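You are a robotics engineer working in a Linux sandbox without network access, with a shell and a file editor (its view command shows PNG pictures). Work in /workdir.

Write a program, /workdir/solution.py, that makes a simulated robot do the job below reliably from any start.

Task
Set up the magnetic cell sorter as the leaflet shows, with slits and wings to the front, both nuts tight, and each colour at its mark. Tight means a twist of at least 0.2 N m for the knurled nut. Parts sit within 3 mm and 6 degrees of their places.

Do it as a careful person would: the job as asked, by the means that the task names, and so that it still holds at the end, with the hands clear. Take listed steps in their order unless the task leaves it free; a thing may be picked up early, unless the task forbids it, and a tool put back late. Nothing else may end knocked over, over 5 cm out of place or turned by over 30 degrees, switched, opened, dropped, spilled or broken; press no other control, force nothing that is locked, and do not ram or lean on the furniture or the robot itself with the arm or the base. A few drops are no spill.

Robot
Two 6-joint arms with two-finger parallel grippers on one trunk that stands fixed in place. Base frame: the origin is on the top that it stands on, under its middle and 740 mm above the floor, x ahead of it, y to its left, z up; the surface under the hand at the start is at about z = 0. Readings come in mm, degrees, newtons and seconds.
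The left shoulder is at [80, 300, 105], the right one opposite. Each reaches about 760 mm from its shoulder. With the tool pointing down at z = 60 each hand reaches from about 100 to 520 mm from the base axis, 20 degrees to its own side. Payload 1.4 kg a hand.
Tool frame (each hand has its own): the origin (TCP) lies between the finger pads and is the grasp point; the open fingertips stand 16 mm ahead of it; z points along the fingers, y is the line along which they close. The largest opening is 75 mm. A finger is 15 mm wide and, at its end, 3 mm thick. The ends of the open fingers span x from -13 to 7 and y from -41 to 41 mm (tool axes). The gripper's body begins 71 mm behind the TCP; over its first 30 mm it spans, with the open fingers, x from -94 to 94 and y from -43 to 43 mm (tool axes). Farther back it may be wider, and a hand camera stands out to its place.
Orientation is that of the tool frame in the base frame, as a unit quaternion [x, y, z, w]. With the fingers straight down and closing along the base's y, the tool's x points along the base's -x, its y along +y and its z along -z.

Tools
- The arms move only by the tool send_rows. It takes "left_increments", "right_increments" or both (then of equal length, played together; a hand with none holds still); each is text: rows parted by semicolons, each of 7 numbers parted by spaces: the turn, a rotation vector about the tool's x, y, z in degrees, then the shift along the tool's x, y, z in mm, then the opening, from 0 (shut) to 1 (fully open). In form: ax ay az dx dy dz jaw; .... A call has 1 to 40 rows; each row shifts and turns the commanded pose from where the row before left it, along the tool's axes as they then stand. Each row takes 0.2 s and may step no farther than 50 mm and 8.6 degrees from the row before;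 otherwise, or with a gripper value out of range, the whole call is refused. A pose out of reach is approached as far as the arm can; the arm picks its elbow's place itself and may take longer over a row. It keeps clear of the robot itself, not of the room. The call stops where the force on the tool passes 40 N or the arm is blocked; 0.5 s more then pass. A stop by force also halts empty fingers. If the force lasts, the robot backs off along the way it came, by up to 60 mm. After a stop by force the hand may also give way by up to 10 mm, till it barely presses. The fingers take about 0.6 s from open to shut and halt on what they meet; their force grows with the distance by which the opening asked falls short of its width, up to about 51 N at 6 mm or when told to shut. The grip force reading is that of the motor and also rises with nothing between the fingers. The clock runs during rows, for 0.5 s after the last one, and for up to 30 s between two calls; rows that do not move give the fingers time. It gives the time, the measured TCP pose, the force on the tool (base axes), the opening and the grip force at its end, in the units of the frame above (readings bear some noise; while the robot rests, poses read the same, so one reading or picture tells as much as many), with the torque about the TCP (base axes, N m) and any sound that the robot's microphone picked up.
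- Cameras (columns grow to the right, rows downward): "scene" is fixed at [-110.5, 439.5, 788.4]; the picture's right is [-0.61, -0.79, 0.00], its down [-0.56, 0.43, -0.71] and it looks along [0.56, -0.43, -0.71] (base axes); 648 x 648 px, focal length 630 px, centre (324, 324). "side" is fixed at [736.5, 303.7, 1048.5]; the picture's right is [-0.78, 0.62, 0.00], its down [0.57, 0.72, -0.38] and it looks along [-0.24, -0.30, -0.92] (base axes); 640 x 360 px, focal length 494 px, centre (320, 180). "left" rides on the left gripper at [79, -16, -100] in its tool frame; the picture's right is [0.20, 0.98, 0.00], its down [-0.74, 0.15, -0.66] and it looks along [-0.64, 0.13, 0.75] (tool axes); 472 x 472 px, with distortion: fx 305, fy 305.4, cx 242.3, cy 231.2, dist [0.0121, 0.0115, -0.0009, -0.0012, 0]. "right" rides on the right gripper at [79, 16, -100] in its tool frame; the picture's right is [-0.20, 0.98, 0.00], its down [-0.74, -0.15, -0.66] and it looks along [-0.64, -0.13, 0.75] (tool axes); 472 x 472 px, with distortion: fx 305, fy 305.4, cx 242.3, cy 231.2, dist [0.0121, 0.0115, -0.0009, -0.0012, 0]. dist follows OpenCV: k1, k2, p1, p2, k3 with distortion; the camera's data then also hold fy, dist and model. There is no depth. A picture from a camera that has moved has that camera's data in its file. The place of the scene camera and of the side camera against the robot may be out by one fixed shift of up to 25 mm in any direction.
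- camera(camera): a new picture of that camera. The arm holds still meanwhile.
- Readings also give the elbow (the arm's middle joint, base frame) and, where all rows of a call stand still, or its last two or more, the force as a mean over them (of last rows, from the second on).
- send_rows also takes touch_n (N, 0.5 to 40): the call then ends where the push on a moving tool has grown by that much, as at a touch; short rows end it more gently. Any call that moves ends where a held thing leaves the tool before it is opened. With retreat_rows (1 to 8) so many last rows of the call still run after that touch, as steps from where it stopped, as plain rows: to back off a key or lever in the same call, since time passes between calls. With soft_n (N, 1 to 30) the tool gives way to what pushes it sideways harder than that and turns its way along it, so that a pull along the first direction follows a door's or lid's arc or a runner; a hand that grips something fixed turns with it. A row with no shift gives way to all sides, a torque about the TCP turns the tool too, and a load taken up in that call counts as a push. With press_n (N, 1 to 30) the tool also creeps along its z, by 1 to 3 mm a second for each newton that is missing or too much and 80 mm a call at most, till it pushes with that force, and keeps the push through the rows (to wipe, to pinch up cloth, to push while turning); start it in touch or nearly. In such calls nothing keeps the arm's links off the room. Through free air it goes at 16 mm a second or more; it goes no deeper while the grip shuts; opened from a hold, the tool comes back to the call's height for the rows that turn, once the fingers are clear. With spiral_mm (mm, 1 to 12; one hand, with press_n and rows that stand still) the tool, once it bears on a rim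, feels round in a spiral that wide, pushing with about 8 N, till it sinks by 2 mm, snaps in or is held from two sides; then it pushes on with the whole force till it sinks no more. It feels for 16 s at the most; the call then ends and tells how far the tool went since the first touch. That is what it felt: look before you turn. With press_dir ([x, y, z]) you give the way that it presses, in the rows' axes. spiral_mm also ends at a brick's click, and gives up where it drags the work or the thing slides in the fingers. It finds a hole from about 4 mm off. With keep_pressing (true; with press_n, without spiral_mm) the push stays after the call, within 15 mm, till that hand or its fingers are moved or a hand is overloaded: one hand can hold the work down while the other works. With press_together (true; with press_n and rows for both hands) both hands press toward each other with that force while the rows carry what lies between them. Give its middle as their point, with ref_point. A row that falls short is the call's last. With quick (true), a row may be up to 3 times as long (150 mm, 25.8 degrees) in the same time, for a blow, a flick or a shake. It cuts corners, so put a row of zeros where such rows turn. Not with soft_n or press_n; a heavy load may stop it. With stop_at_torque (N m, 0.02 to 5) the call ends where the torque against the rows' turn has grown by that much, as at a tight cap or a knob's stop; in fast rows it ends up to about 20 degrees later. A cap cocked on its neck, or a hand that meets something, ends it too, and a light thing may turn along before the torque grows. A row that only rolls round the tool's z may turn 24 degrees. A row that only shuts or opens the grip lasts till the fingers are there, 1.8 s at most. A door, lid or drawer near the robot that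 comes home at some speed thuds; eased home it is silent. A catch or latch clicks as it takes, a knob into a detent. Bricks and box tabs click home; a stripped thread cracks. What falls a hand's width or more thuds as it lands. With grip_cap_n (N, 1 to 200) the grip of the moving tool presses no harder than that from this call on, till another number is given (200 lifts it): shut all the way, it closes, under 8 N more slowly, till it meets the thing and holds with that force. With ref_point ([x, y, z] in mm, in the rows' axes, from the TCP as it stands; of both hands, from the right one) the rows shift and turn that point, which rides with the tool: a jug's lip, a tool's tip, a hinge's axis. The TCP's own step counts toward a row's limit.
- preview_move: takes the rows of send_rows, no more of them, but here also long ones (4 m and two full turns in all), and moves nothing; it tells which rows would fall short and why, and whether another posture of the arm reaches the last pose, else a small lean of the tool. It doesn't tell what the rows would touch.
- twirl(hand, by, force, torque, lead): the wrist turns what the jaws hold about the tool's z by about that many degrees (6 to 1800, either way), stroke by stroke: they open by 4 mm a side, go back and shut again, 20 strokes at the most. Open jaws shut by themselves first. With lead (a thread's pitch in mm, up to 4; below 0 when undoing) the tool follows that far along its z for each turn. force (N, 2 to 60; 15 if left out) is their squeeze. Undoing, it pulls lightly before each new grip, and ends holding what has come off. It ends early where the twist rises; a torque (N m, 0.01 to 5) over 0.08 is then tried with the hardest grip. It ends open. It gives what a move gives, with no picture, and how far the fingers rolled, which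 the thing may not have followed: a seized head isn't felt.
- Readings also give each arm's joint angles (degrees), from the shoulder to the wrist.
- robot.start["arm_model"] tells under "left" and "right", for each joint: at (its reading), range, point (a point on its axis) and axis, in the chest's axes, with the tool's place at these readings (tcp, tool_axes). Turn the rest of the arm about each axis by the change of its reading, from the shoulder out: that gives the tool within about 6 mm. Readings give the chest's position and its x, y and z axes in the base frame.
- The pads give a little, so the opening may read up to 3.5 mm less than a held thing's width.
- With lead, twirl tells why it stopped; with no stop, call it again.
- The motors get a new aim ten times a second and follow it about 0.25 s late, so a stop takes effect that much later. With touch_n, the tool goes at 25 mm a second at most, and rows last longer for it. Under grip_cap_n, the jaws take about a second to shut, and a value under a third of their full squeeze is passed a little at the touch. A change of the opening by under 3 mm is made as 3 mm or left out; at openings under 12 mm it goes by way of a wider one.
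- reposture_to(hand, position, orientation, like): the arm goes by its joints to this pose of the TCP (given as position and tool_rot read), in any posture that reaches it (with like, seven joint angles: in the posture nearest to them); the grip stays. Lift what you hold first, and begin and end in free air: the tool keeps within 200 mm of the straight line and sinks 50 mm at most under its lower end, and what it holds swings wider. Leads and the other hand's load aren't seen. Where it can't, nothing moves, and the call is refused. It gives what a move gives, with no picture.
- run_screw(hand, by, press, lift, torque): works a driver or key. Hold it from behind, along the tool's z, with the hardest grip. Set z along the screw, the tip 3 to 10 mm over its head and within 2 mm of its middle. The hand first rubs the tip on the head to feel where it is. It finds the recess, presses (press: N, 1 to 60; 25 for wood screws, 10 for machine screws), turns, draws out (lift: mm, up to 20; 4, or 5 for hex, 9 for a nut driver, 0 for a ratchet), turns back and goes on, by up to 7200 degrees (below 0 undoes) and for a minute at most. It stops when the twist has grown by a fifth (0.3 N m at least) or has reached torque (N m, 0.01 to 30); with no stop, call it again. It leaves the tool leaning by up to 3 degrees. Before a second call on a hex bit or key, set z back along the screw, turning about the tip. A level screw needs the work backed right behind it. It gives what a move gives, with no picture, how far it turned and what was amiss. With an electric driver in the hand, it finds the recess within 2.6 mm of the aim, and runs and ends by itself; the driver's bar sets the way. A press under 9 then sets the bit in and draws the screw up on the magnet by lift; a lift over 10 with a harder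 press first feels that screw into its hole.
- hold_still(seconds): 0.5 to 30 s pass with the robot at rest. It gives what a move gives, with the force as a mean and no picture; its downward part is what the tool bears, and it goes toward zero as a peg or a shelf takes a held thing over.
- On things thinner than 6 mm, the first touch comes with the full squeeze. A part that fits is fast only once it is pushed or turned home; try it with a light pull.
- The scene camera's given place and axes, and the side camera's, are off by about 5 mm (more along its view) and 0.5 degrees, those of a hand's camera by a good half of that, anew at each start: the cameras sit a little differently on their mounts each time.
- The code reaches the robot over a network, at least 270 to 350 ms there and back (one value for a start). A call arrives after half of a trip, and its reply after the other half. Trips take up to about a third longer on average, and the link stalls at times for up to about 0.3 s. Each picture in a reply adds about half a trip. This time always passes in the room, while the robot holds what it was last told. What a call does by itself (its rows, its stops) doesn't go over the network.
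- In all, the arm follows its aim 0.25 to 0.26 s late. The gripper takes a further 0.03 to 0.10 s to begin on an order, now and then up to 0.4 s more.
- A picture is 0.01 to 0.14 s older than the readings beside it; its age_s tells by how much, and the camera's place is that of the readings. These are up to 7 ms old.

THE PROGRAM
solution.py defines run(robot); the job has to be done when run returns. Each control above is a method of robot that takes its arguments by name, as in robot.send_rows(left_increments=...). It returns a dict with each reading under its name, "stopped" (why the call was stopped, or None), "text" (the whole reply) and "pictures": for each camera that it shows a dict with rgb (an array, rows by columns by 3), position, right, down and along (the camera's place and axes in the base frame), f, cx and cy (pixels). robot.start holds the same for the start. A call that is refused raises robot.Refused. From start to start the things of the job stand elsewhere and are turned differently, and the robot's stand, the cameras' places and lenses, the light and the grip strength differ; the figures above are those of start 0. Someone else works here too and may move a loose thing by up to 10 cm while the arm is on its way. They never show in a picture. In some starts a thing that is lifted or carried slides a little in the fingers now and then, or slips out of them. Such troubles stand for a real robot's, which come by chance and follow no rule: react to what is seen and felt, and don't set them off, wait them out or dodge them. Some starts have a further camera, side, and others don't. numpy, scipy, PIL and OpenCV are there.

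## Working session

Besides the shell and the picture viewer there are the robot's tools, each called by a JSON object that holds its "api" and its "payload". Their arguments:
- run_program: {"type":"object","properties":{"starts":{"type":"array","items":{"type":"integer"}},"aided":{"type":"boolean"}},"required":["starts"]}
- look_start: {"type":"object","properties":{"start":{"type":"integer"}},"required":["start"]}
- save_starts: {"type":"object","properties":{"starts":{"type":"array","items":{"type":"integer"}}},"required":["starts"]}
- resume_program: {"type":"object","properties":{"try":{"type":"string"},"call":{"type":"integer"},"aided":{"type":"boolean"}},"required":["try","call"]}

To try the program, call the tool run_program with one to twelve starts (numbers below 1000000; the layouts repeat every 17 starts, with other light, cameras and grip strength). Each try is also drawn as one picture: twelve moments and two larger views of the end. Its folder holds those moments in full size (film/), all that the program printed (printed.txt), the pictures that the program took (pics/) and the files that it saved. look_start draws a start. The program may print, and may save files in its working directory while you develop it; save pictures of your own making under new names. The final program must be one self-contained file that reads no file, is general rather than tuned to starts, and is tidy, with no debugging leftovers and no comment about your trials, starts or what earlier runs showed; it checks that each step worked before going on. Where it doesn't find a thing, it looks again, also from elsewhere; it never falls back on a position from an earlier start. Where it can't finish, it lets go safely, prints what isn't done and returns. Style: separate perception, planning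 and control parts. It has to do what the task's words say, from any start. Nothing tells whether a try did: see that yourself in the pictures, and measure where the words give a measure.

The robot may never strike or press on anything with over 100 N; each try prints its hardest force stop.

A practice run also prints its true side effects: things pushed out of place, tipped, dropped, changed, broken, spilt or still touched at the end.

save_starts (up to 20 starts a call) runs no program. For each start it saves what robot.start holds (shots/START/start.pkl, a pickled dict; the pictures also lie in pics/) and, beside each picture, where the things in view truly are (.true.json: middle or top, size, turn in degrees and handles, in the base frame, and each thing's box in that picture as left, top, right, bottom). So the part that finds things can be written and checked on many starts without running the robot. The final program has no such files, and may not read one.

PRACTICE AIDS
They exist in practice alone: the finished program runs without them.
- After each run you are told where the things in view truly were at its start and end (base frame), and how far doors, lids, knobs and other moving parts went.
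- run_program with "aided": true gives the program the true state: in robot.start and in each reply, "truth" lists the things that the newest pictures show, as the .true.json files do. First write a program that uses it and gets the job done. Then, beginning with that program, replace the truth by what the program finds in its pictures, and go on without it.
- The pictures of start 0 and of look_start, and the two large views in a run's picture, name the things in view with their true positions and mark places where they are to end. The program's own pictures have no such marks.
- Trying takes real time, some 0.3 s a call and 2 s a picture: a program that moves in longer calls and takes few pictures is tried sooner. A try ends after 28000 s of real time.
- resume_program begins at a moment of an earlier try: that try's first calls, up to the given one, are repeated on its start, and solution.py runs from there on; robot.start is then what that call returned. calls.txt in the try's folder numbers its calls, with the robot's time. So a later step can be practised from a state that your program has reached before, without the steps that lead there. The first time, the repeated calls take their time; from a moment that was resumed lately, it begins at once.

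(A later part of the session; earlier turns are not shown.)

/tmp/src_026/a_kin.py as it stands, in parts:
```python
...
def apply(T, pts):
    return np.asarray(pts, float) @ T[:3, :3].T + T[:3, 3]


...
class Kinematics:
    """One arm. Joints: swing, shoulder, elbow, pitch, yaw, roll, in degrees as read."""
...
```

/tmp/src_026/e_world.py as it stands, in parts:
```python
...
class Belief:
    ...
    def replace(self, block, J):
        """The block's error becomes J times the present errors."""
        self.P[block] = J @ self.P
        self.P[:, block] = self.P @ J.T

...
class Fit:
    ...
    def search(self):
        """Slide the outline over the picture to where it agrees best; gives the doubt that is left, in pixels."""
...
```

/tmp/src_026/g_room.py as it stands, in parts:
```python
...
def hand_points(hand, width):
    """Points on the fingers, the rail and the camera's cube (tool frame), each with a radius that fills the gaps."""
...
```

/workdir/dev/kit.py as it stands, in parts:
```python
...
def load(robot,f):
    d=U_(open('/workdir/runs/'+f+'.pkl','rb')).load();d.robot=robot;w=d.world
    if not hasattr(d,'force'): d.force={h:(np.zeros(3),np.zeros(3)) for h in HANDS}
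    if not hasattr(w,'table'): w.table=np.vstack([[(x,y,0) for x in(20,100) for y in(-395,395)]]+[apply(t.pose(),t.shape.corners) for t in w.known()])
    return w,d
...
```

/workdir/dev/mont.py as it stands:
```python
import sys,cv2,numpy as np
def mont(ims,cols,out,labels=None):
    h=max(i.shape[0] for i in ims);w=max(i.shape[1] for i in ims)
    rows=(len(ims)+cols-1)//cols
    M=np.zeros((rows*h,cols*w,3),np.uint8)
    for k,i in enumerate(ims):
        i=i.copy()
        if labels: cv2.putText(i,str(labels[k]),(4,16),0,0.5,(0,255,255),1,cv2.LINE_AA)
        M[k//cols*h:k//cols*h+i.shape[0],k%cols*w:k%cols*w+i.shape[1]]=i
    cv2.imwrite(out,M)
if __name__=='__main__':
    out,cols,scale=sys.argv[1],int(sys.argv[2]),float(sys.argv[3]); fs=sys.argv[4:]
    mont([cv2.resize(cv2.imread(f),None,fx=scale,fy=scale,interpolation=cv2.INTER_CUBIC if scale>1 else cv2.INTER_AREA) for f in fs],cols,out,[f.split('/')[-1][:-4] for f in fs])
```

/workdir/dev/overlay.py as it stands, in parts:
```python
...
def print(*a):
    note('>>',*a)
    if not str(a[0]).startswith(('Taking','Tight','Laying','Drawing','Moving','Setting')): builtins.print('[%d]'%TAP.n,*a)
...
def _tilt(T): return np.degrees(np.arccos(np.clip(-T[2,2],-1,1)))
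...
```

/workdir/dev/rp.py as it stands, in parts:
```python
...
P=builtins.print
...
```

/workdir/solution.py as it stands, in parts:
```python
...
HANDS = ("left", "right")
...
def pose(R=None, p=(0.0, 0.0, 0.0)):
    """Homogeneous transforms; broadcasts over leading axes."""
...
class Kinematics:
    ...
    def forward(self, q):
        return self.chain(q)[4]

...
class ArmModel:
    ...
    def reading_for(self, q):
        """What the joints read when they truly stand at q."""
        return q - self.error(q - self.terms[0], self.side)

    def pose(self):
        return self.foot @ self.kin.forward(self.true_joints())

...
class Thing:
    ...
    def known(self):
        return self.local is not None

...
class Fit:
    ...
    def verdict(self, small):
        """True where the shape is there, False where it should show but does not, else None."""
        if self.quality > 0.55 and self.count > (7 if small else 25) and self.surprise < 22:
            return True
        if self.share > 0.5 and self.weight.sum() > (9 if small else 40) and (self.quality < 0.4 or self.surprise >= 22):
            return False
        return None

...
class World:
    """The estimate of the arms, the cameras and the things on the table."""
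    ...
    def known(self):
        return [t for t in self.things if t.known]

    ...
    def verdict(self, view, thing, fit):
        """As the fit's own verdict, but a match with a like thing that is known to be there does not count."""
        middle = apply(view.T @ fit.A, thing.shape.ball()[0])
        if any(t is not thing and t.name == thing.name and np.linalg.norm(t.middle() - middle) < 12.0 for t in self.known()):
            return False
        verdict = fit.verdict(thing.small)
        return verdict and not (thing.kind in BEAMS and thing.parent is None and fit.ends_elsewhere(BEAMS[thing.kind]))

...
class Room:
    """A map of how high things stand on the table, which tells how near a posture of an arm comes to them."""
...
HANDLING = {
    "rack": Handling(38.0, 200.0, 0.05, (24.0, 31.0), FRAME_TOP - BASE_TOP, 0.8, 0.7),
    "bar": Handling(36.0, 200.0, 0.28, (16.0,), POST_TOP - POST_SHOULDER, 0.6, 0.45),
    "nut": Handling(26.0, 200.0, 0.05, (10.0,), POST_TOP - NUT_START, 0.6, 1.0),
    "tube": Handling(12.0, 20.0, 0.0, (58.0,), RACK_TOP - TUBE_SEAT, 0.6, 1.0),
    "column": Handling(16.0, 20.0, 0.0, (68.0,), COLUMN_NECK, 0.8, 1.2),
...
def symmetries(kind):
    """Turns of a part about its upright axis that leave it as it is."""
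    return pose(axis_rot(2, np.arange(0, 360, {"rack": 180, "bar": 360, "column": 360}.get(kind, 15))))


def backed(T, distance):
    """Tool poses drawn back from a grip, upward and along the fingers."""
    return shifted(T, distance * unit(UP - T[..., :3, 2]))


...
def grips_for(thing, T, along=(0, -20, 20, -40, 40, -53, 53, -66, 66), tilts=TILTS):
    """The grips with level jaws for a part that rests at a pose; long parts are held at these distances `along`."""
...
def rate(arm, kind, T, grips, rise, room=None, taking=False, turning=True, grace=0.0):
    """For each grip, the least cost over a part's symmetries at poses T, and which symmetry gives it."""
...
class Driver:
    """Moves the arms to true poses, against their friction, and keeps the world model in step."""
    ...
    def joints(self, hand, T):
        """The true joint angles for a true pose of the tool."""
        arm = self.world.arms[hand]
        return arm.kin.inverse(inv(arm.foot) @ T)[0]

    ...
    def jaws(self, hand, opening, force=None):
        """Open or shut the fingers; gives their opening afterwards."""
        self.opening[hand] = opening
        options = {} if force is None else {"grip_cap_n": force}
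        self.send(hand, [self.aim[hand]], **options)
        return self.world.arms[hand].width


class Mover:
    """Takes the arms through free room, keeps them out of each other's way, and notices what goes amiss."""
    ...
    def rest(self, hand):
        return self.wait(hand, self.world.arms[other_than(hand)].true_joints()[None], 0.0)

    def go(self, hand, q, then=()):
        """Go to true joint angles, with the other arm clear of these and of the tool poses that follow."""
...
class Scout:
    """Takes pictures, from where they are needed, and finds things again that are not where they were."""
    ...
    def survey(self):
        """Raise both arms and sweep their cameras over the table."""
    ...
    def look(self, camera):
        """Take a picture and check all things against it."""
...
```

```bash
cd /workdir && cat dev/x31.py; cat dev/overlay.py | head -120
```

```text
def run(robot):
    import pickle
    w=World(robot.start);rng=np.random.default_rng(1);out=[];trunk=trunk_shape()
    while len(out)<700:
        hand=HANDS[len(out)%3==0];arm=w.arms[hand];kin=arm.kin;T0=read_pose(robot.start,hand);other=w.arms[other_than(hand)];theirs=other.kin.spheres(other.q)[0]
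        tip=np.array([rng.uniform(20,135),rng.uniform(-205,-145),rng.choice([3,3,3,12,22,35])])
        h=np.angle(planar(tip)-arm.root(),deg=True)+rng.uniform(-110,110);roll=rng.choice([0,0,0,90,-90]);op=rng.choice([0,37]) if roll==0 else 0
        Rm=tool_rot(h,rng.uniform(-40,60))@axis_rot(2,roll)
        T=pose(Rm,tip-Rm[:,2]*15.3);q,slack=kin.inverse(T)
        if slack<4: continue
        B,_=kin.spheres(q);R=kin.RADII
        if (B[13:,2]-R[13:]*.6).min()<0: continue
        g=[(trunk.distance(B[2:19])-R[2:19]).min(),Room.between(B,R,theirs[:2],R[:2]),Room.between(B[13:],R[13:],B[:6],R[:6])]
        if min(g[0]-12,g[1]-12,g[2]-9)<0: continue
        q0=kin.inverse(T0)[0];qs=[q0,np.array([q[0],-10,80,80,90,0.]),(q+np.array([q[0],-10,80,80,90,0.]))/2,q]
        Ts=[T0]+[kin.forward(x) for x in [(qs[0]+qs[1])/2]+qs[1:3]]+[shifted(T,40*UP),T]
        rows=[" ".join("%.3f"%v for v in (*s[3:],*s[:3],op/75)) for s in (untwist(inv(A)@B_) for A,B_ in zip(Ts,Ts[1:]))]
        try: t=robot.preview_move(**{hand+'_increments':';'.join(rows)})['text']
        except robot.Refused as e: t='REF '+str(e)
        out.append((hand,op,q,g,t))
    pickle.dump(out,open('prev.pkl','wb'));print(out[0][-1],out[1][-1])


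# ================= development overlay (not part of the program) =================
import pickle, io, zlib, builtins, traceback, time as _time, os
class P_(pickle.Pickler):
    def persistent_id(s,o):
        if isinstance(o,Tap): return 'TAP'
        return o.__name__ if isinstance(o,type) and globals().get(o.__name__) is o else None
class U_(pickle.Unpickler):
    def persistent_load(s,n): return globals()[n]
def dumps(o):
    b=io.BytesIO();P_(b).dump(o);return zlib.compress(b.getvalue(),1)
def loads(f): return U_(io.BytesIO(zlib.decompress(open(f,'rb').read()))).load()
TAP=None
class Tap:
    def __init__(s,robot,record=True):
        s.robot,s.start,s.Refused,s.n,s.t,s.truth=robot,robot.start,robot.Refused,0,robot.start['time_s'],None
        s.log=open('log.txt' if record else os.devnull,'w',buffering=1);s.rec=open('replies.pkl' if record else os.devnull,'wb');s.keep('start',{},robot.start)
    def keep(s,name,kw,r):
        if 'pictures' in r: r=dict(r,pictures={c:dict(p,rgb=cv2.imencode('.png',np.asarray(p['rgb']))[1] if name=='start' else None) for c,p in r['pictures'].items()})
        pickle.dump((name,kw,r),s.rec);s.rec.flush()
    def __getattr__(s,name):
        def call(**kw):
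            try: r=getattr(s.robot,name)(**kw)
            except s.Refused as e: s.keep(name,kw,{'refused':str(e)});s.n+=1;note('REFUSED',name,e);raise
            s.n+=1;s.t=r.get('time_s',s.t);s.keep(name,kw,r)
            if r.get('truth'): s.truth=r['truth']
            if r.get('stopped') or 'out of reach' in r.get('text',''): note('STOP',r.get('stopped') or 'out of reach')
            if 'sound' in r.get('text','').lower(): note('SOUND',[l for l in r['text'].split('\n') if 'sound' in l.lower()])
            return r
        return call
def note(*a): builtins.print('[%d %.0fs]'%(TAP.n,TAP.t),*a,file=TAP.log)
def print(*a):
    note('>>',*a)
    if not str(a[0]).startswith(('Taking','Tight','Laying','Drawing','Moving','Setting')): builtins.print('[%d]'%TAP.n,*a)
def _f(v,n=1): return '('+' '.join('%.*f'%(n,x) for x in np.ravel(v))+')'
NAMES={'stand':'sorter stand','rack':'collecting rack','bar':'magnet bar','tube':'collecting tube','column':'separation column','strainer':'cell strainer','nut':'knurled nut'}
def versus(t):
    T=TAP.truth;T=T['things'] if isinstance(T,dict) else T
    c=[x for x in T or () if x['name']==NAMES.get(t.kind)]
    if not c or not t.known: return ''
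    m=t.middle();x=min(c,key=lambda x:np.linalg.norm(m-x['centre']))
    return 'err%s'%_f(m-x['centre'],0)+('' if t.kind in('tube','nut','strainer') else ' yaw %.0f'%wrap(yaw_of(t.pose())-x['yaw']))+(' TILT %d'%x['tilt'] if x['tilt']>3 else '')
def wrapm(cls,name,before=None,after=None):
    f=getattr(cls,name)
    def g(s,*a,**k):
        if before: before(s,*a,**k)
        r=f(s,*a,**k)
        if after: after(s,r,*a,**k)
        return r
    setattr(cls,name,g)
def _look(s,v,cam):
    w=s.world;h=[t for t in w.things if t.parent in w.arms.values()] or [t for t in [JOB.handler.touched] if t]
    note('  look',cam,'seen',sum(x is True for x in v.verdict.values()),'missed',[t.name for t,x in v.verdict.items() if x is False],'|',*['%s %s %s'%(t.name,v.verdict.get(t),versus(t)) for t in h+[w.stand]*(w.stand not in h)],*[_f(t.local[:3,3]) for t in h if t.known and (t.held or t.kind=='nut')])
wrapm(Scout,'look',after=_look)
def _tilt(T): return np.degrees(np.arccos(np.clip(-T[2,2],-1,1)))
wrapm(Handler,'grasp',before=lambda s,h,t,g,*a,**k:note(' grasp',h,t.name,_f(t.middle(),0),'tilt %.0f'%_tilt(t.pose()@g),'grip',_f(g[:3,3],0),'q',_f(s.drive.joints(h,t.pose()@g),0)))
wrapm(Handler,'shut',after=lambda s,r,h,w,f:note('  shut %.1f'%s.world.arms[h].width))
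wrapm(Handler,'lay',before=lambda s,h,t,p:note(' lay',t.name,_f(p[:2,3],0),'yaw %.0f'%yaw_of(p)))
wrapm(Handler,'lower',after=lambda s,r,h,t,p,d:note('  lower',r,_f(untwist(inv(p)@t.pose())),'F',_f(s.drive.reply[h+'_wrist_force'],0),'q',_f(s.world.arms[h].q,0)))
wrapm(Handler,'tow',before=lambda s,t:note(' tow',t.hand,t.post,_f(t.track[0][:2,3],0),'%.0f'%yaw_of(t.track[0]),'->',_f(t.track[-1][:2,3],0),'%.0f'%yaw_of(t.track[-1])))
wrapm(Handler,'drag',after=lambda s,r,h,T:note('  drag miss',_f(s.drive.miss(h,T[-1])),'F',_f(s.drive.reply[h+'_wrist_force'],0)))
wrapm(Handler,'rake',before=lambda s,t,p:note(' rake',p.hand,t.name,'gripped' if p.gripped else 'tip','tilt %.0f'%_tilt(p.tools[0]),_f(p.track[0][:2,3],0),'%.0f'%yaw_of(p.track[0]),'->',_f(p.track[-1][:2,3],0),'%.0f'%yaw_of(p.track[-1])))
wrapm(Driver,'settle',after=lambda s,r,h,T,point=(0,0,0),*a,**k:None if r else note('  unsettled',_f(s.miss(h,T,point))))
wrapm(Scout,'locate',after=lambda s,r,t,*a:note(' locate',t.name,r,*((_f(t.pose()[:3,3],0),'yaw %.0f up %.2f'%(yaw_of(t.pose()),t.pose()[2,2]),versus(t)) if t.known else ())))
wrapm(Tightener,'wrench',after=lambda s,r,h,*a:note('  wrench',r,'%.2f'%s.torque(h)))
wrapm(Mover,'travel',after=lambda s,r,h,q:None if r else note('  no way',h,_f(s.world.arms[h].q,0),_f(q,0)))
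def _survey(s,r):
    note('survey: unknown',[t.name for t in s.world.things if not t.known],*['%s %s'%(t.name,versus(t)) for t in (s.world.stand,s.world.rack,s.world.bar)],'lying',[t.name for t in s.world.known() if t.pose()[2,2]<.7])
wrapm(Scout,'survey',after=_survey)
wrapm(Job,'recover',before=lambda s,e:None if isinstance(e,(Trouble,TAP.Refused)) else (note('BUG',''.join(traceback.format_exception(e))),builtins.print('BUG',''.join(traceback.format_exception(e))[-500:])))
wrapm(Handler,'scrape',after=lambda s,r,h,t,p:note('  scraped',_f(t.pose()[:2,3],0),'%.0f'%yaw_of(t.pose()),versus(t),'F',_f(s.drive.reply[h+'_wrist_force'],0)))
def _save(s,*a):
    if TAP.record and TAP.n!=getattr(s,'saved',None):
        s.saved=TAP.n;s.drive.reply={k:v for k,v in s.drive.reply.items() if k!='pictures'};open('st%d.pkl'%TAP.n,'wb').write(dumps(s))
wrapm(Job,'step',before=_save)
_Job_init=Job.__init__
def _init(s,robot):
    global JOB
    JOB=s;_Job_init(s,robot)
Job.__init__=_init
_run=run
def run(robot,record=True):
    global TAP,JOB
    TAP=Tap(robot,record);TAP.record=record;t0=_time.process_time()
    try:
        if robot.start['time_s']>0:
            f=open('/workdir/dev/resume.txt').read().split();JOB=loads(f[0]);TAP.n=JOB.saved;JOB.drive.robot=TAP;open('resumed.txt','w').write(f[0]) if record else 0
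            JOB.MOST_STEPS=int(f[1]) if len(f)>1 else 160
            JOB.work()
            if len(f)<2: JOB.finish()
        else: _run(TAP)
    except Exception:
        if not record: raise
        note(traceback.format_exc());builtins.print(traceback.format_exc()[-700:])
    builtins.print('calls',TAP.n,'time %.0f cpu %.0f'%(TAP.t,_time.process_time()-t0))
```

```bash
cd /workdir && sed -n 1,140p src/e_world.py
```

```text
# ----------------------------------------------- perception: the world model

SEATED = (0.4, 0.4, 0.3, 0.3, 0.3, 0.5)


def resting(shift, turn):
    """The doubt about a thing that lies flat on the table."""
    return (shift, shift, 0.02, 0.01, 0.01, turn)


def levelled(T, z=0.0):
    return flat_pose(*T[:2, 3], yaw_of(T), z)


class Belief:
    """A joint Gaussian over small corrections to everything that is estimated."""

    SIZE = 260

    def __init__(self):
        self.P = np.zeros((self.SIZE, self.SIZE))
        self.owners, self.used = [], 0

    def add(self, owner, size):
        block = slice(self.used, self.used + size)
        self.owners.append((owner, block))
        self.used += size
        return block

    def zeros(self):
        return np.zeros((6, self.SIZE))

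    def reset(self, block, sigma):
        self.P[block] = self.P[:, block] = 0
        self.widen(block, sigma)

    def widen(self, block, sigma):
        sigma = np.asarray(sigma, float)
        self.P[block, block] += np.diag(sigma ** 2) if sigma.ndim == 1 else sigma

    def replace(self, block, J):
        """The block's error becomes J times the present errors."""
        self.P[block] = J @ self.P
        self.P[:, block] = self.P @ J.T

    def update(self, measure, H, g):
        """Take in the likelihood exp(g'y - y'Hy/2), where measure() gives y and its Jacobian."""
        done = np.zeros(self.SIZE)
        for _ in range(4):
            y, J = measure()
            PJ = self.P @ J.T
            K = PJ @ np.linalg.inv(np.eye(len(H)) + H @ J @ PJ)
            step = K @ (g - H @ (y - J @ done)) - done
            for owner, block in self.owners:
                owner.correct(step[block])
            done += step
            if np.abs(step).max() < 0.3:
                break
        self.P -= K @ H @ PJ.T
        self.P = (self.P + self.P.T) / 2


class FixedCamera:
    SIGMA = (14, 14, 14, 0.6, 0.6, 0.6)

    def __init__(self, belief, stated):
        self.belief, self.T, self.block = belief, stated, belief.add(self, 6)
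        self.forget()

    def forget(self):
        self.belief.reset(self.block, self.SIGMA)

    def correct(self, step):
        self.T = self.T @ twist(step)

    def camera(self):
        J = self.belief.zeros()
        J[:, self.block] = adjoint(self.T)
        return self.T, J


class ArmModel:
    """Where an arm truly is: its readings plus the errors of its foot, its joints and its camera mount.

    Each joint has five error terms: offset, gain, give under weight, play, and a part that fades with posture.
    """

    MIDDLE = np.array([20.0, 20.0, 85.0, 60.0, 90.0, 0.0])
    USUAL = np.array([[0, 0.3, -1.0, 0.7, -0.2, 0], [0, 0.27, -0.12, 0, -0.1, 0], [0, 0.05, 0.27, 0.38, 0.6, 0],
                      [-0.11, -0.05, -0.02, -0.02, -0.04, -0.03], [0, 0, 0, 0, 0, 0]], float)
    SPREAD = np.array([[0.6, 0.8, 1.2, 1.8, 1.3, 2.4], [0.1, 0.3, 0.3, 0.4, 0.3, 0.1], [0, 0.1, 0.15, 0.3, 0.4, 0.2],
                       [0.04, 0.03, 0.02, 0.03, 0.04, 0.04], [0.04, 0.04, 0.05, 0.07, 0.07, 0.07]], float)
    USUAL_FOOT, FOOT = (3.0, 0.0, -2.0, 0.0, -1.0, 0.0), (7, 3, 2.5, 0.25, 0.35, 0.3)
    MOUNT = (1.5, 1.5, 3.6, 0.25, 0.2, 0.2)
    PLAY = 0.13

    def __init__(self, belief, hand, reading, camera):
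        self.belief, self.hand, self.kin = belief, hand, Kinematics(hand)
        root = pose(p=self.kin.root)
        self.foot, self.terms = root @ twist(self.USUAL_FOOT) @ inv(root), self.USUAL.copy()
        self.stated_mount = inv(reading) @ camera
        self.mount = self.stated_mount
        self.q, self.side = self.kin.inverse(reading)[0], np.zeros(6)
        self.width, self.load, self.mishaps = 75.0, 0.0, np.zeros((0, 4, 4))
        self.block = belief.add(self, 42)
        self.fading = slice(self.block.stop - 6, self.block.stop)
        self.forget()

    def forget(self):
        self.belief.reset(self.block, np.concatenate([self.FOOT, self.MOUNT, self.SPREAD.ravel()]))

    def correct(self, step):
        root = pose(p=self.kin.root)
        self.foot = self.foot @ root @ twist(step[:6]) @ inv(root)
        self.mount = self.mount @ twist(step[6:12])
        self.terms += step[12:].reshape(5, 6)

    def side_after(self, path):
        """On which side of its play each joint stands after going through these joint angles."""
        side, q = self.side, self.q
        for to in path:
            side, q = np.clip(side + (to - q) / self.PLAY, -1, 1), to
        return side

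    def moved(self, q, side):
        keep = np.exp(-np.linalg.norm(q - self.q) / 25.0)
        self.terms[4] *= keep
        self.belief.P[self.fading] *= keep
        self.belief.P[:, self.fading] *= keep
        self.belief.widen(self.fading, self.SPREAD[4] * np.sqrt(1 - keep ** 2))
        self.q, self.side = q, side

    def doubt(self):
        """Allow that the model is farther off than it was thought to be, most of all in this posture."""
        self.belief.widen(slice(self.block.start + 12, self.block.stop), 0.25 * self.SPREAD.ravel())
        self.belief.widen(self.fading, np.full(6, 0.3))

    def factors(self, q, side):
```

```bash
cd /workdir && cat > dev/x32.py <<'EOF'
def run(robot):
    import pickle
    w=World(robot.start);drive=Driver(robot,w);mover=Mover(drive);scout=Scout(mover);scout.survey()
    t=next(t for t in w.known() if t.kind=='strainer' and t.pose()[2,2]<.5);out=[]
    print(t.pose())
    for hand in HANDS:
        arm=w.arms[hand];cands=[]
        for hgt in (19.,15.,12.,8.,4.):
            HANDLING['strainer']=HANDLING['strainer']._replace(heights=(hgt,))
            g=grips_for(t,t.pose());cost,turn=rate(arm,'strainer',t.pose(),g,30.,Room(w,[t]),True)
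            for k in np.flatnonzero(np.isfinite(cost)): cands.append((hgt,cost[k],t.pose()@symmetries('strainer')[turn[k]]@g.poses[k]))
        print(hand,len(cands))
        if not cands: continue
        tool=min(cands,key=lambda c:c[1])[2];drive.opening[hand]=37.
        mover.go(hand,drive.joints(hand,backed(tool,55.)),[tool]);v=scout.look(hand);print(v.verdict.get(t),t.pose()[:3,3])
        for op in (37.,27.):
            drive.jaws(hand,op)
            for hgt,c,T in cands:
                aims=[arm.kin.forward(arm.reading_for(drive.joints(hand,X))) for X in (backed(T,55.),backed(T,15.),T)]
                rows=drive.rows(hand,aims)
                txt=robot.preview_move(**{hand+'_increments':';'.join(rows[:40])})['text']
                out.append((hand,op,hgt,c,T,aims[-1],len(rows),txt))
        mover.rest(hand)
    pickle.dump(out,open('prev.pkl','wb'))
EOF
cat src/[a-y]_*.py dev/x32.py > solution.py
```

```text
(no output)
```

{"api": "run_program", "payload": {"starts": [0], "aided": true}}

```text
start 0: the program ran to its end; ended at 114 s after 61 calls; force stops 0; side effects: none; picture: runs/028_start0/film.png
truly, at the start (base frame, mm): sorter stand middle [425.0, 128.0, 77.0], turned -73.0 degrees; collecting rack middle [677.0, 92.0, 18.0], turned -120.0 degrees; magnet bar middle [551.0, -29.0, 15.0], turned 91.0 degrees; collecting tube middle [166.0, 109.0, 42.0], turned 172.0 degrees; separation column middle [242.0, 34.0, 52.0], turned -163.0 degrees; cell strainer middle [262.0, 232.0, 14.0], turned -66.0 degrees; collecting tube middle [253.0, 96.0, 42.0], turned 172.0 degrees; separation column middle [200.0, 21.0, 52.0], turned -163.0 degrees; cell strainer middle [442.0, -107.0, 14.0], turned -176.0 degrees; collecting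 tube middle [122.0, 115.0, 42.0], turned 172.0 degrees; separation column middle [158.0, 9.0, 52.0], turned -163.0 degrees; cell strainer middle [334.0, -90.0, 14.0], turned -155.0 degrees; collecting tube middle [209.0, 102.0, 42.0], turned 172.0 degrees; separation column middle [116.0, -4.0, 52.0], turned -163.0 degrees; cell strainer middle [65.0, -173.0, 11.0], turned 142.0 degrees; knurled nut middle [701.0, -124.0, 8.0], turned -166.0 degrees
truly, at the end (base frame, mm): sorter stand middle [425.0, 128.0, 77.0], turned -73.0 degrees; collecting rack middle [677.0, 92.0, 18.0], turned -120.0 degrees; magnet bar middle [551.0, -29.0, 15.0], turned 91.0 degrees; collecting tube middle [166.0, 109.0, 42.0], turned 172.0 degrees; separation column middle [242.0, 34.0, 52.0], turned -163.0 degrees; cell strainer middle [262.0, 232.0, 14.0], turned -66.0 degrees; collecting tube middle [253.0, 96.0, 42.0], turned 172.0 degrees; separation column middle [200.0, 21.0, 52.0], turned -163.0 degrees; cell strainer middle [442.0, -107.0, 14.0], turned -176.0 degrees; collecting tube middle [122.0, 115.0, 42.0], turned 172.0 degrees; separation column middle [158.0, 9.0, 52.0], turned -163.0 degrees; cell strainer middle [334.0, -90.0, 14.0], turned -155.0 degrees; collecting tube middle [209.0, 102.0, 42.0], turned 172.0 degrees; separation column middle [116.0, -4.0, 52.0], turned -163.0 degrees; cell strainer middle [31.0, -90.0, 11.0], turned -30.0 degrees; knurled nut middle [701.0, -124.0, 8.0], turned -166.0 degrees
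[[ 1.80062689e-02  8.07871046e-01 -5.89084160e-01  8.40147786e+01]
 [ 2.43956332e-02 -5.89359266e-01 -8.07502637e-01 -1.61165410e+02]
 [-9.99540208e-01  1.69028492e-04 -3.03206871e-02  9.56097141e+00]
 [ 0.00000000e+00  0.00000000e+00  0.00000000e+00  1.00000000e+00]]
left 5
False [  84.01793142 -161.13259377    9.55817825]
right 4
False [  84.10238994 -161.10239638    9.56359426]
```

```bash
cd /workdir && cat > /tmp/a.py <<'EOF'
exec(open('/workdir/dev/rp.py').read())
import re
out=pickle.load(open('/workdir/runs/028_start0/prev.pkl','rb'))
for hand,op,hgt,c,T,aim,n,txt in out:
    tips=apply(aim,np.array([(0,s*op/2,15.) for s in (-1,1)]))
    P(hand,op,hgt,'%.1f'%c,'tilt %.0f'%_tilt(T),aim[:3,3],aim[:3,2],n,txt[:200].replace('\n',' '))
EOF
OMP_NUM_THREADS=1 python /tmp/a.py
```

```text
left 37.0 19.0 3.0 tilt 35 [  67.94 -174.29   23.4 ] [-0.35 -0.46 -0.82] 3 left hand would fall short: row 2, 3 (row 2: the arm would meet the robot's body; short by 18.0 mm and 0.0 degrees; no clear posture reaches the last pose from here)
left 37.0 12.0 2.3 tilt 30 [  71.47 -169.16   23.7 ] [-0.3  -0.4  -0.86] 3 left hand would fall short: row 2, 3 (row 2: the arm would meet the robot's body; short by 9.0 mm and 0.0 degrees; no clear posture reaches the last pose from here; it does with the tool turned by [-2
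left 37.0 8.0 2.0 tilt 30 [  73.8  -166.     23.62] [-0.3  -0.4  -0.86] 3 left hand would fall short: row 3 (row 3: the arm would meet the robot's body; short by 15.0 mm and 0.0 degrees; no clear posture reaches the last pose from here; it does with the tool turned by [-14.
left 37.0 4.0 2.4 tilt 25 [  75.61 -163.2    23.88] [-0.26 -0.34 -0.91] 3 left hand would fall short: row 3 (row 3: the arm would meet the robot's body; short by 13.0 mm and 0.0 degrees; no clear posture reaches the last pose from here; it does with the tool turned by [-14.
left 37.0 4.0 2.0 tilt 30 [  76.12 -162.84   23.55] [-0.3  -0.4  -0.86] 3 left hand would fall short: row 3 (row 3: the arm would meet the robot's body; short by 7.0 mm and 0.0 degrees; no clear posture reaches the last pose from here; it does with the tool turned by [-8.0,
left 27.0 19.0 3.0 tilt 35 [  67.96 -174.31   23.4 ] [-0.35 -0.46 -0.82] 3 left hand would fall short: row 2, 3 (row 2: the arm would meet the robot's body; short by 16.0 mm and 0.0 degrees; no clear posture reaches the last pose from here)
left 27.0 12.0 2.3 tilt 30 [  71.49 -169.17   23.7 ] [-0.3  -0.4  -0.86] 3 left hand would fall short: row 2, 3 (row 2: the arm would meet the robot's body; short by 7.0 mm and 0.0 degrees; no clear posture reaches the last pose from here; it does with the tool turned by [-2
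left 27.0 8.0 2.0 tilt 30 [  73.82 -166.01   23.62] [-0.3  -0.4  -0.86] 3 left hand would fall short: row 3 (row 3: the arm would meet the robot's body; short by 14.0 mm and 0.0 degrees; no clear posture reaches the last pose from here; it does with the tool turned by [-14.
left 27.0 4.0 2.4 tilt 25 [  75.63 -163.21   23.88] [-0.26 -0.34 -0.91] 3 left hand would fall short: row 3 (row 3: the arm would meet the robot's body; short by 12.0 mm and 0.0 degrees; no clear posture reaches the last pose from here; it does with the tool turned by [-14.
left 27.0 4.0 2.0 tilt 30 [  76.14 -162.85   23.55] [-0.3  -0.4  -0.86] 3 left hand would fall short: row 3 (row 3: the arm would meet the robot's body; short by 6.0 mm and 0.0 degrees; no clear posture reaches the last pose from here; it does with the tool turned by [-8.0,
right 37.0 15.0 4.1 tilt 10 [  75.06 -182.66   22.25] [-0.09 -0.19 -0.98] 3 right hand would fall short: row 2, 3 (row 2: the arm would meet the robot's body; short by 36.0 mm and 0.0 degrees; no clear posture reaches the last pose from here; it does with the tool turned by [
right 37.0 12.0 2.8 tilt 10 [  76.73 -180.24   22.27] [-0.09 -0.19 -0.98] 3 right hand would fall short: row 2, 3 (row 2: the arm would meet the robot's body; short by 17.0 mm and 0.0 degrees; another posture of the arm reaches the last pose)
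right 37.0 8.0 2.4 tilt 10 [  78.96 -177.02   22.31] [-0.09 -0.19 -0.98] 3 every row is in reach
right 37.0 4.0 2.4 tilt 10 [  81.2  -173.79   22.34] [-0.09 -0.19 -0.98] 3 every row is in reach
right 27.0 15.0 4.1 tilt 10 [  75.05 -182.64   22.26] [-0.09 -0.19 -0.98] 3 right hand would fall short: row 2, 3 (row 2: the arm would meet the robot's body; short by 36.0 mm and 0.0 degrees; no clear posture reaches the last pose from here; it does with the tool turned by [
right 27.0 12.0 2.8 tilt 10 [  76.73 -180.23   22.29] [-0.09 -0.19 -0.98] 3 right hand would fall short: row 2, 3 (row 2: the arm would meet the robot's body; short by 21.0 mm and 0.0 degrees; another posture of the arm reaches the last pose)
right 27.0 8.0 2.4 tilt 10 [  78.96 -177.01   22.32] [-0.09 -0.19 -0.98] 3 every row is in reach
right 27.0 4.0 2.4 tilt 10 [  81.19 -173.78   22.35] [-0.09 -0.19 -0.98] 3 every row is in reach
```

```bash
cd /workdir && cat > /tmp/a.py <<'EOF'
exec(open('/workdir/dev/rp.py').read())
import re
from scipy.optimize import differential_evolution
old=pickle.load(open('/workdir/runs/027_start0/prev.pkl','rb'))
K={h:Kinematics(h) for h in HANDS};D=[]
from collections import Counter
cnt=Counter()
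for hand,op,q,g,t in old:
    ok='every row is in reach' in t;body="robot's body" in t
    rows=re.search(r'fall short: row ([\d, ]+)',t)
    first=int(rows.group(1).split(',')[0]) if rows else 0
    cnt[hand,ok,body,first]+=1
    if ok or (body and first>=5): D.append((hand,75,K[hand].forward(q),ok,1.))
P(sorted(cnt.items()))
for hand,op,hgt,c,T,aim,n,txt in pickle.load(open('/workdir/runs/028_start0/prev.pkl','rb')): D.append((hand,op,aim,'every row' in txt,5.))
pickle.dump(D,open('/tmp/guard.pkl','wb'))
ok=np.array([d[3] for d in D]);wt=np.array([d[4] for d in D]);hd=np.array([d[0]=='left' for d in D])
def pts(d):
    p,g=hand_points(d[0],int(d[1]));return apply(d[2],p[g==0])
n=min(len(pts(d)) for d in D);PT=np.array([pts(d)[:n] for d in D]);P(PT.shape,ok.mean())
def dist(x,PT=PT): return np.linalg.norm(PT-x[:3],axis=-1).min(1)-x[3]
def loss(x): return (wt*np.logaddexp(0,-np.where(ok,1,-1)*dist(x)/1.5).clip(0,4)).sum()
r=differential_evolution(loss,[(40,80),(-300,-200),(-30,50),(20,110)],seed=0,maxiter=40,popsize=10,tol=1e-3);P(r.x,r.fun)
d=dist(r.x);P('wrong',((d>0)!=ok).sum(),'allowed but neg',np.sort(d[ok&(d<0)]),'refused but pos',np.sort(d[~ok&(d>0)]));P(d[-18:])
EOF
OMP_NUM_THREADS=1 python /tmp/a.py
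```

```text
[(('left', False, False, 4), 25), (('left', False, True, 4), 36), (('left', False, True, 5), 80), (('left', True, False, 0), 325), (('right', False, False, 4), 3), (('right', False, True, 2), 4), (('right', False, True, 4), 31), (('right', False, True, 5), 57), (('right', True, False, 0), 139)]
(619, 76, 3) 0.7560581583198708
[  62.69 -235.12   30.26   51.95] 106.78589528824998
wrong 44 allowed but neg [-14.67 -14.04 -12.3   -4.7   -3.96  -3.35  -1.83  -1.61  -1.6   -1.12  -0.87  -0.73  -0.68  -0.54  -0.54  -0.47  -0.39  -0.39  -0.31  -0.3 ] refused but pos [0.31 0.38 0.56 0.71 0.87 0.89 1.02 1.04 1.1  1.51 1.68 1.76 1.88 1.92 3.45 3.47 3.63 3.73 5.38 5.5  6.3  6.6  6.7  9.3 ]
[-15.04 -10.9   -7.15  -5.58  -3.38 -13.79  -9.06  -5.46  -4.64  -1.81  -6.35  -3.43   0.47   4.07  -7.29  -4.4   -0.54   3.3 ]
```

```bash
cd /workdir && sed -n 140,260p src/e_world.py; grep -n "FINGER_END\|\.heights\|\.width" src/*.py | grep -v "arm.width\|arms\[hand\].width" | cut -c1-170
```

```text
    def factors(self, q, side):
        return np.array([np.ones(6), (q - self.MIDDLE) / 57.3, self.kin.gravity(q, self.load), side, np.ones(6)])

    def error(self, q, side):
        return (self.terms * self.factors(q, side)).sum(0)

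    def true_joints(self):
        return self.q + self.error(self.q, self.side)

    def reading_for(self, q):
        """What the joints read when they truly stand at q."""
        return q - self.error(q - self.terms[0], self.side)

    def pose(self):
        return self.foot @ self.kin.forward(self.true_joints())

    def shyness(self, tools):
        """A cost for poses of the tool that are like those at which something has gone wrong."""
        apart = (tools[..., None, :3, :] - self.mishaps[:, :3]) / (0.4, 0.4, 0.4, 30.0)
        return 6.0 * np.exp(-np.square(apart).sum((-1, -2))).sum(-1)

    def root(self):
        """Where the arm's upright axis stands on the table."""
        return planar(apply(self.foot, self.kin.root))

    def frame(self):
        """The tool's true pose, and how it moves (in the base frame) with each error."""
        factors = self.factors(self.q, self.side)
        at, along, T = self.kin.axes(self.q + (self.terms * factors).sum(0))
        screws = adjoint(self.foot) @ np.vstack([np.radians(np.cross(at, along)).T, along.T])
        J = self.belief.zeros()
        J[:, self.block] = np.hstack([adjoint(self.foot @ pose(p=self.kin.root)), np.zeros((6, 6))]
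                                     + [screws * f for f in factors])
        return self.foot @ T, J

    def camera(self):
        T, J = self.frame()
        J[:, self.block.start + 6:self.block.start + 12] = adjoint(T @ self.mount)
        return T @ self.mount, J


class Thing:
    """A rigid thing whose pose is given in the frame of its parent: the table (None), a thing or an arm."""

    def __init__(self, belief, kind, shape, colour=None):
        self.belief, self.kind, self.shape, self.colour = belief, kind, shape, colour
        self.name = f"{colour} {kind}" if kind in ("tube", "strainer") else kind
        self.parent = self.local = self.origin = None
        self.seated, self.misses = False, 0
        self.block = belief.add(self, 6)

    @property
    def known(self):
        return self.local is not None

    @property
    def small(self):
        return self.kind in ("tube", "strainer", "nut", "column")

    @property
    def held(self):
        return isinstance(self.parent, ArmModel) or (self.parent is not None and self.parent.held)

    def lineage(self):
        """The things that it rests on, from the table up, and itself."""
        return (self.parent.lineage() if isinstance(self.parent, Thing) else []) + [self]

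    def middle(self):
        return apply(self.pose(), self.shape.ball()[0])

    def correct(self, step):
        if self.known and step.any():
            self.local = self.local @ twist(step)

    def pose(self):
        return self.local if self.parent is None else self.parent.pose() @ self.local

    def frame(self):
        T, J = (np.eye(4), self.belief.zeros()) if self.parent is None else self.parent.frame()
        T = T @ self.local
        J[:, self.block] = adjoint(T)
        return T, J

    def put(self, parent, local, sigma):
        """Start afresh from a pose; sigma is given along the parent's axes."""
        self.parent, self.local = parent, np.array(local, float)
        self.belief.reset(self.block, np.zeros(6))
        self.loosen(sigma)

    def loosen(self, sigma):
        turn = adjoint(pose(self.local[:3, :3].T))
        self.belief.widen(self.block, turn @ np.diag(np.square(sigma, dtype=float)) @ turn.T)

    def hand_to(self, parent):
        """Keep the pose, but from now on move with another parent."""
        T, J = self.frame()
        P, JP = (np.eye(4), self.belief.zeros()) if parent is None else parent.frame()
        self.belief.replace(self.block, adjoint(inv(T)) @ (J - JP))
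        self.parent, self.local = parent, inv(P) @ T


def relative(frame, of):
    """The pose of one frame in another, with the Jacobian along its own axes."""
    (C, JC), (T, JT) = frame(), of()
    return inv(C) @ T, adjoint(inv(T)) @ (JT - JC)


class Fit:
    """A shape's outline matched to the edges of a picture, from a pose A (camera frame) with covariance S."""

    NOISE, NUISANCE = 0.45, np.array([0.15, 0.15, 0.2, 0.35])

    def __init__(self, picture, shape, A, S, shown):
        self.picture, self.shape, self.A, self.shown = picture, shape, A, shown
        self.S = S + np.diag([1e-4] * 6)
        self.start, self.weight = A, np.zeros(0)
        self.quality = self.count = self.share = self.surprise = 0.0
        if self.choose_points():
            doubt = self.doubt(self.S)
            if doubt > 1.3:
                doubt = self.search()
src/e_world.py:106:        self.width, self.load, self.mishaps = 75.0, 0.0, np.zeros((0, 4, 4))
src/g_room.py:114:        self.room, self.hand, self.width, self.cargo = room, hand, width, cargo
src/g_room.py:118:        return self.room.clearance(self.hand, q, self.width, self.cargo)
src/h_grips.py:26:FINGER_END = np.array([(5.8, 0, 15.3), (-7.5, 0, 15.3)])
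src/h_grips.py:79:    points = [(x, 0, h) for x in ((0,) if thing.small else along) for h in handling.heights]
src/h_grips.py:87:    lowest = carry(tools, FINGER_END)[..., 2].min(1)
src/h_grips.py:92:    return Grips(tools[clear], (cost + 0.05 * np.abs(local[:, 2] - handling.heights[0]))[clear])
src/h_grips.py:109:        opening = handling.width + (SPARE if taking else 9.0)
src/i_rake.py:103:        gap = np.minimum.accumulate(self.gap(hand, tools, 0.0 if contact is not None else HANDLING[self.thing.kind].width + SPARE))
src/o_handle.py:57:        self.grasp(hand, thing, grip, handling.width, handling.force, [shifted(thing.pose() @ grip, lift * UP)])
src/o_handle.py:109:        self.drive.jaws(hand, HANDLING[thing.kind].width + 10.0)
src/o_handle.py:242:            self.grasp(hand, thing, grips[0], handling.width, handling.force, pull.tools)
src/o_handle.py:245:            self.drive.jaws(hand, handling.width + 14.0)
src/o_handle.py:308:        world, drive, width = self.world, self.drive, HANDLING["nut"].width
```

```bash
cd /workdir && sed -n '/^class Kinematics/,$p' src/a_kin.py
```

```text
class Kinematics:
    """One arm. Joints: swing, shoulder, elbow, pitch, yaw, roll, in degrees as read."""

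    SHOULDER_OUT, UPPER, FORE, FORE_BEND = 20.0, 264.03, 252.24, 13.76
    WRIST, HAND, CRANK = 74.0, 166.3, 44.0
    LOW = np.array([-148.0, -88.0, 30.0, -88.0, 20.0, -118.0])
    HIGH = np.array([173.0, 118.0, 172.0, 88.0, 160.0, 118.0])
    STRETCH = np.array([0.0, 0.0, 8.0, 0.0, 0.0, 0.0])      # how much straighter the elbow may be for coarse work

    def __init__(self, hand):
        self.sign = 1.0 if hand == "right" else -1.0
        self.root = np.array([60.0, -300.0 * self.sign, 105.0])

    def chain(self, q):
        """Shoulder, elbow, pitch joint and yaw joint as points, and the tool pose."""
        q = np.asarray(q, float)
        swing = axis_rot(2, self.sign * q[..., 0])
        shoulder = self.root + self.SHOULDER_OUT * swing[..., :, 0]
        elbow = shoulder + self.UPPER * (swing @ axis_rot(1, q[..., 1]))[..., :, 2]
        pitch = elbow + self.FORE * (swing @ axis_rot(1, q[..., 1] + q[..., 2] - self.FORE_BEND))[..., :, 2]
        R = swing @ axis_rot(1, q[..., 1] + q[..., 2] + q[..., 3])
        yaw = pitch + self.WRIST * R[..., :, 2]
        R = R @ axis_rot(0, self.sign * (q[..., 4] - 90.0)) @ axis_rot(2, self.sign * q[..., 5])
        return shoulder, elbow, pitch, yaw, pose(R, yaw + self.HAND * R[..., :, 2] + self.CRANK * R[..., :, 0])

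    def forward(self, q):
        return self.chain(q)[4]

    def axes(self, q):
        """A point on each joint's axis, the axes' directions, and the tool pose."""
        shoulder, elbow, pitch, yaw, T = self.chain(q)
        level = axis_rot(2, self.sign * q[0])[:, 1]
        across = np.cross(level, (yaw - pitch) / self.WRIST)
        return (np.array([self.root, shoulder, elbow, pitch, yaw, yaw]),
                np.array([self.sign * UP, level, level, level, self.sign * across, self.sign * T[:3, 2]]), T)

    def gravity(self, q, load=0.0):
        """Torque of the arm's weight and of a load (kg) about each joint, in N m."""
        at, along, T = self.axes(q)
        middles = np.array([(at[1] + at[2]) / 2, (at[2] + at[3]) / 2, (at[3] + 3 * at[4]) / 4,
                            apply(T, (-40.0, 0.0, -106.0)), T[:3, 3]])
        borne = np.array([1.47, 0.98, 0.47, 1.0, load]) * (np.array([1, 2, 3, 5, 5]) >= np.arange(6)[:, None])
        lever = borne @ middles - borne.sum(1)[:, None] * at
        return 9.81e-3 * (lever[:, 0] * along[:, 1] - lever[:, 1] * along[:, 0])

    def inverse(self, T):
        """Joint angles, and the least room in degrees to a limit (negative: out of reach)."""
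        R = T[..., :3, :3]
        w = T[..., :3, 3] - self.HAND * R[..., :, 2] - self.CRANK * R[..., :, 0] - self.root
        swing = np.degrees(np.arctan2(w[..., 1], w[..., 0]))
        L = axis_rot(2, -swing) @ R
        total = np.degrees(np.arctan2(L[..., 0, 2], L[..., 2, 2]))
        total = np.where(total < -45.0, total + 360.0, total)
        yaw = -np.degrees(np.arcsin(np.clip(L[..., 1, 2], -1, 1)))
        roll = np.degrees(np.arctan2(L[..., 1, 0], L[..., 1, 1]))
        r = np.hypot(w[..., 0], w[..., 1]) - self.SHOULDER_OUT - self.WRIST * np.sin(np.radians(total))
        h = w[..., 2] - self.WRIST * np.cos(np.radians(total))
        d = np.hypot(r, h)
        bend = np.arccos(np.clip((d * d - self.UPPER ** 2 - self.FORE ** 2) / (2 * self.UPPER * self.FORE), -1, 1))
        shoulder = np.degrees(np.arctan2(r, h) - np.arctan2(self.FORE * np.sin(bend), self.UPPER + self.FORE * np.cos(bend)))
        elbow = np.degrees(bend) + self.FORE_BEND
        q = np.stack([self.sign * swing, shoulder, elbow, total - shoulder - elbow,
                      90.0 + self.sign * yaw, self.sign * roll], -1)
        return q, self.room(q)

    def room(self, q):
        return np.minimum(q - self.LOW, self.HIGH - q).min(-1)

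    RADII = np.array([50, 55, 42, 42, 42, 42, 50, 45, 40, 40, 40, 40, 42, 38, 42, 33, 33, 48, 48, 30, 22, 22.0])
    STATIC, LIMB, WRIST_ON = slice(0, 6), slice(2, 17), slice(13, None)

    def spheres(self, q):
        """Middles of the spheres (of RADII) that cover the arm from its foot to its fingers, and the tool pose."""
        shoulder, elbow, pitch, yaw, T = self.chain(q)
        level = axis_rot(2, self.sign * np.asarray(q)[..., 0])[..., :, 1]
        bend = elbow + 0.057 * (pitch - elbow) + 0.231 * np.cross(pitch - elbow, level)
        motor = yaw + 68.0 * np.cross(yaw - pitch, level) / self.WRIST
        hand = np.array([(-44, 0, -135), (-44, 0, -100), (-41, -32, -72), (-41, 32, -72), (-12, 0, -20),
                         (35, 9 * self.sign, -121), (86, 17.5 * self.sign, -108)], float)
        points = ([shoulder * (1, 1, 0.35)] + [shoulder + s * (elbow - shoulder) for s in np.linspace(0, 1, 6)]
                  + [bend + s * (pitch - bend) for s in np.linspace(0, 1, 6)] + [yaw, motor])
        return np.concatenate([np.stack(points, -2), carry(T, hand)], -2), T
```

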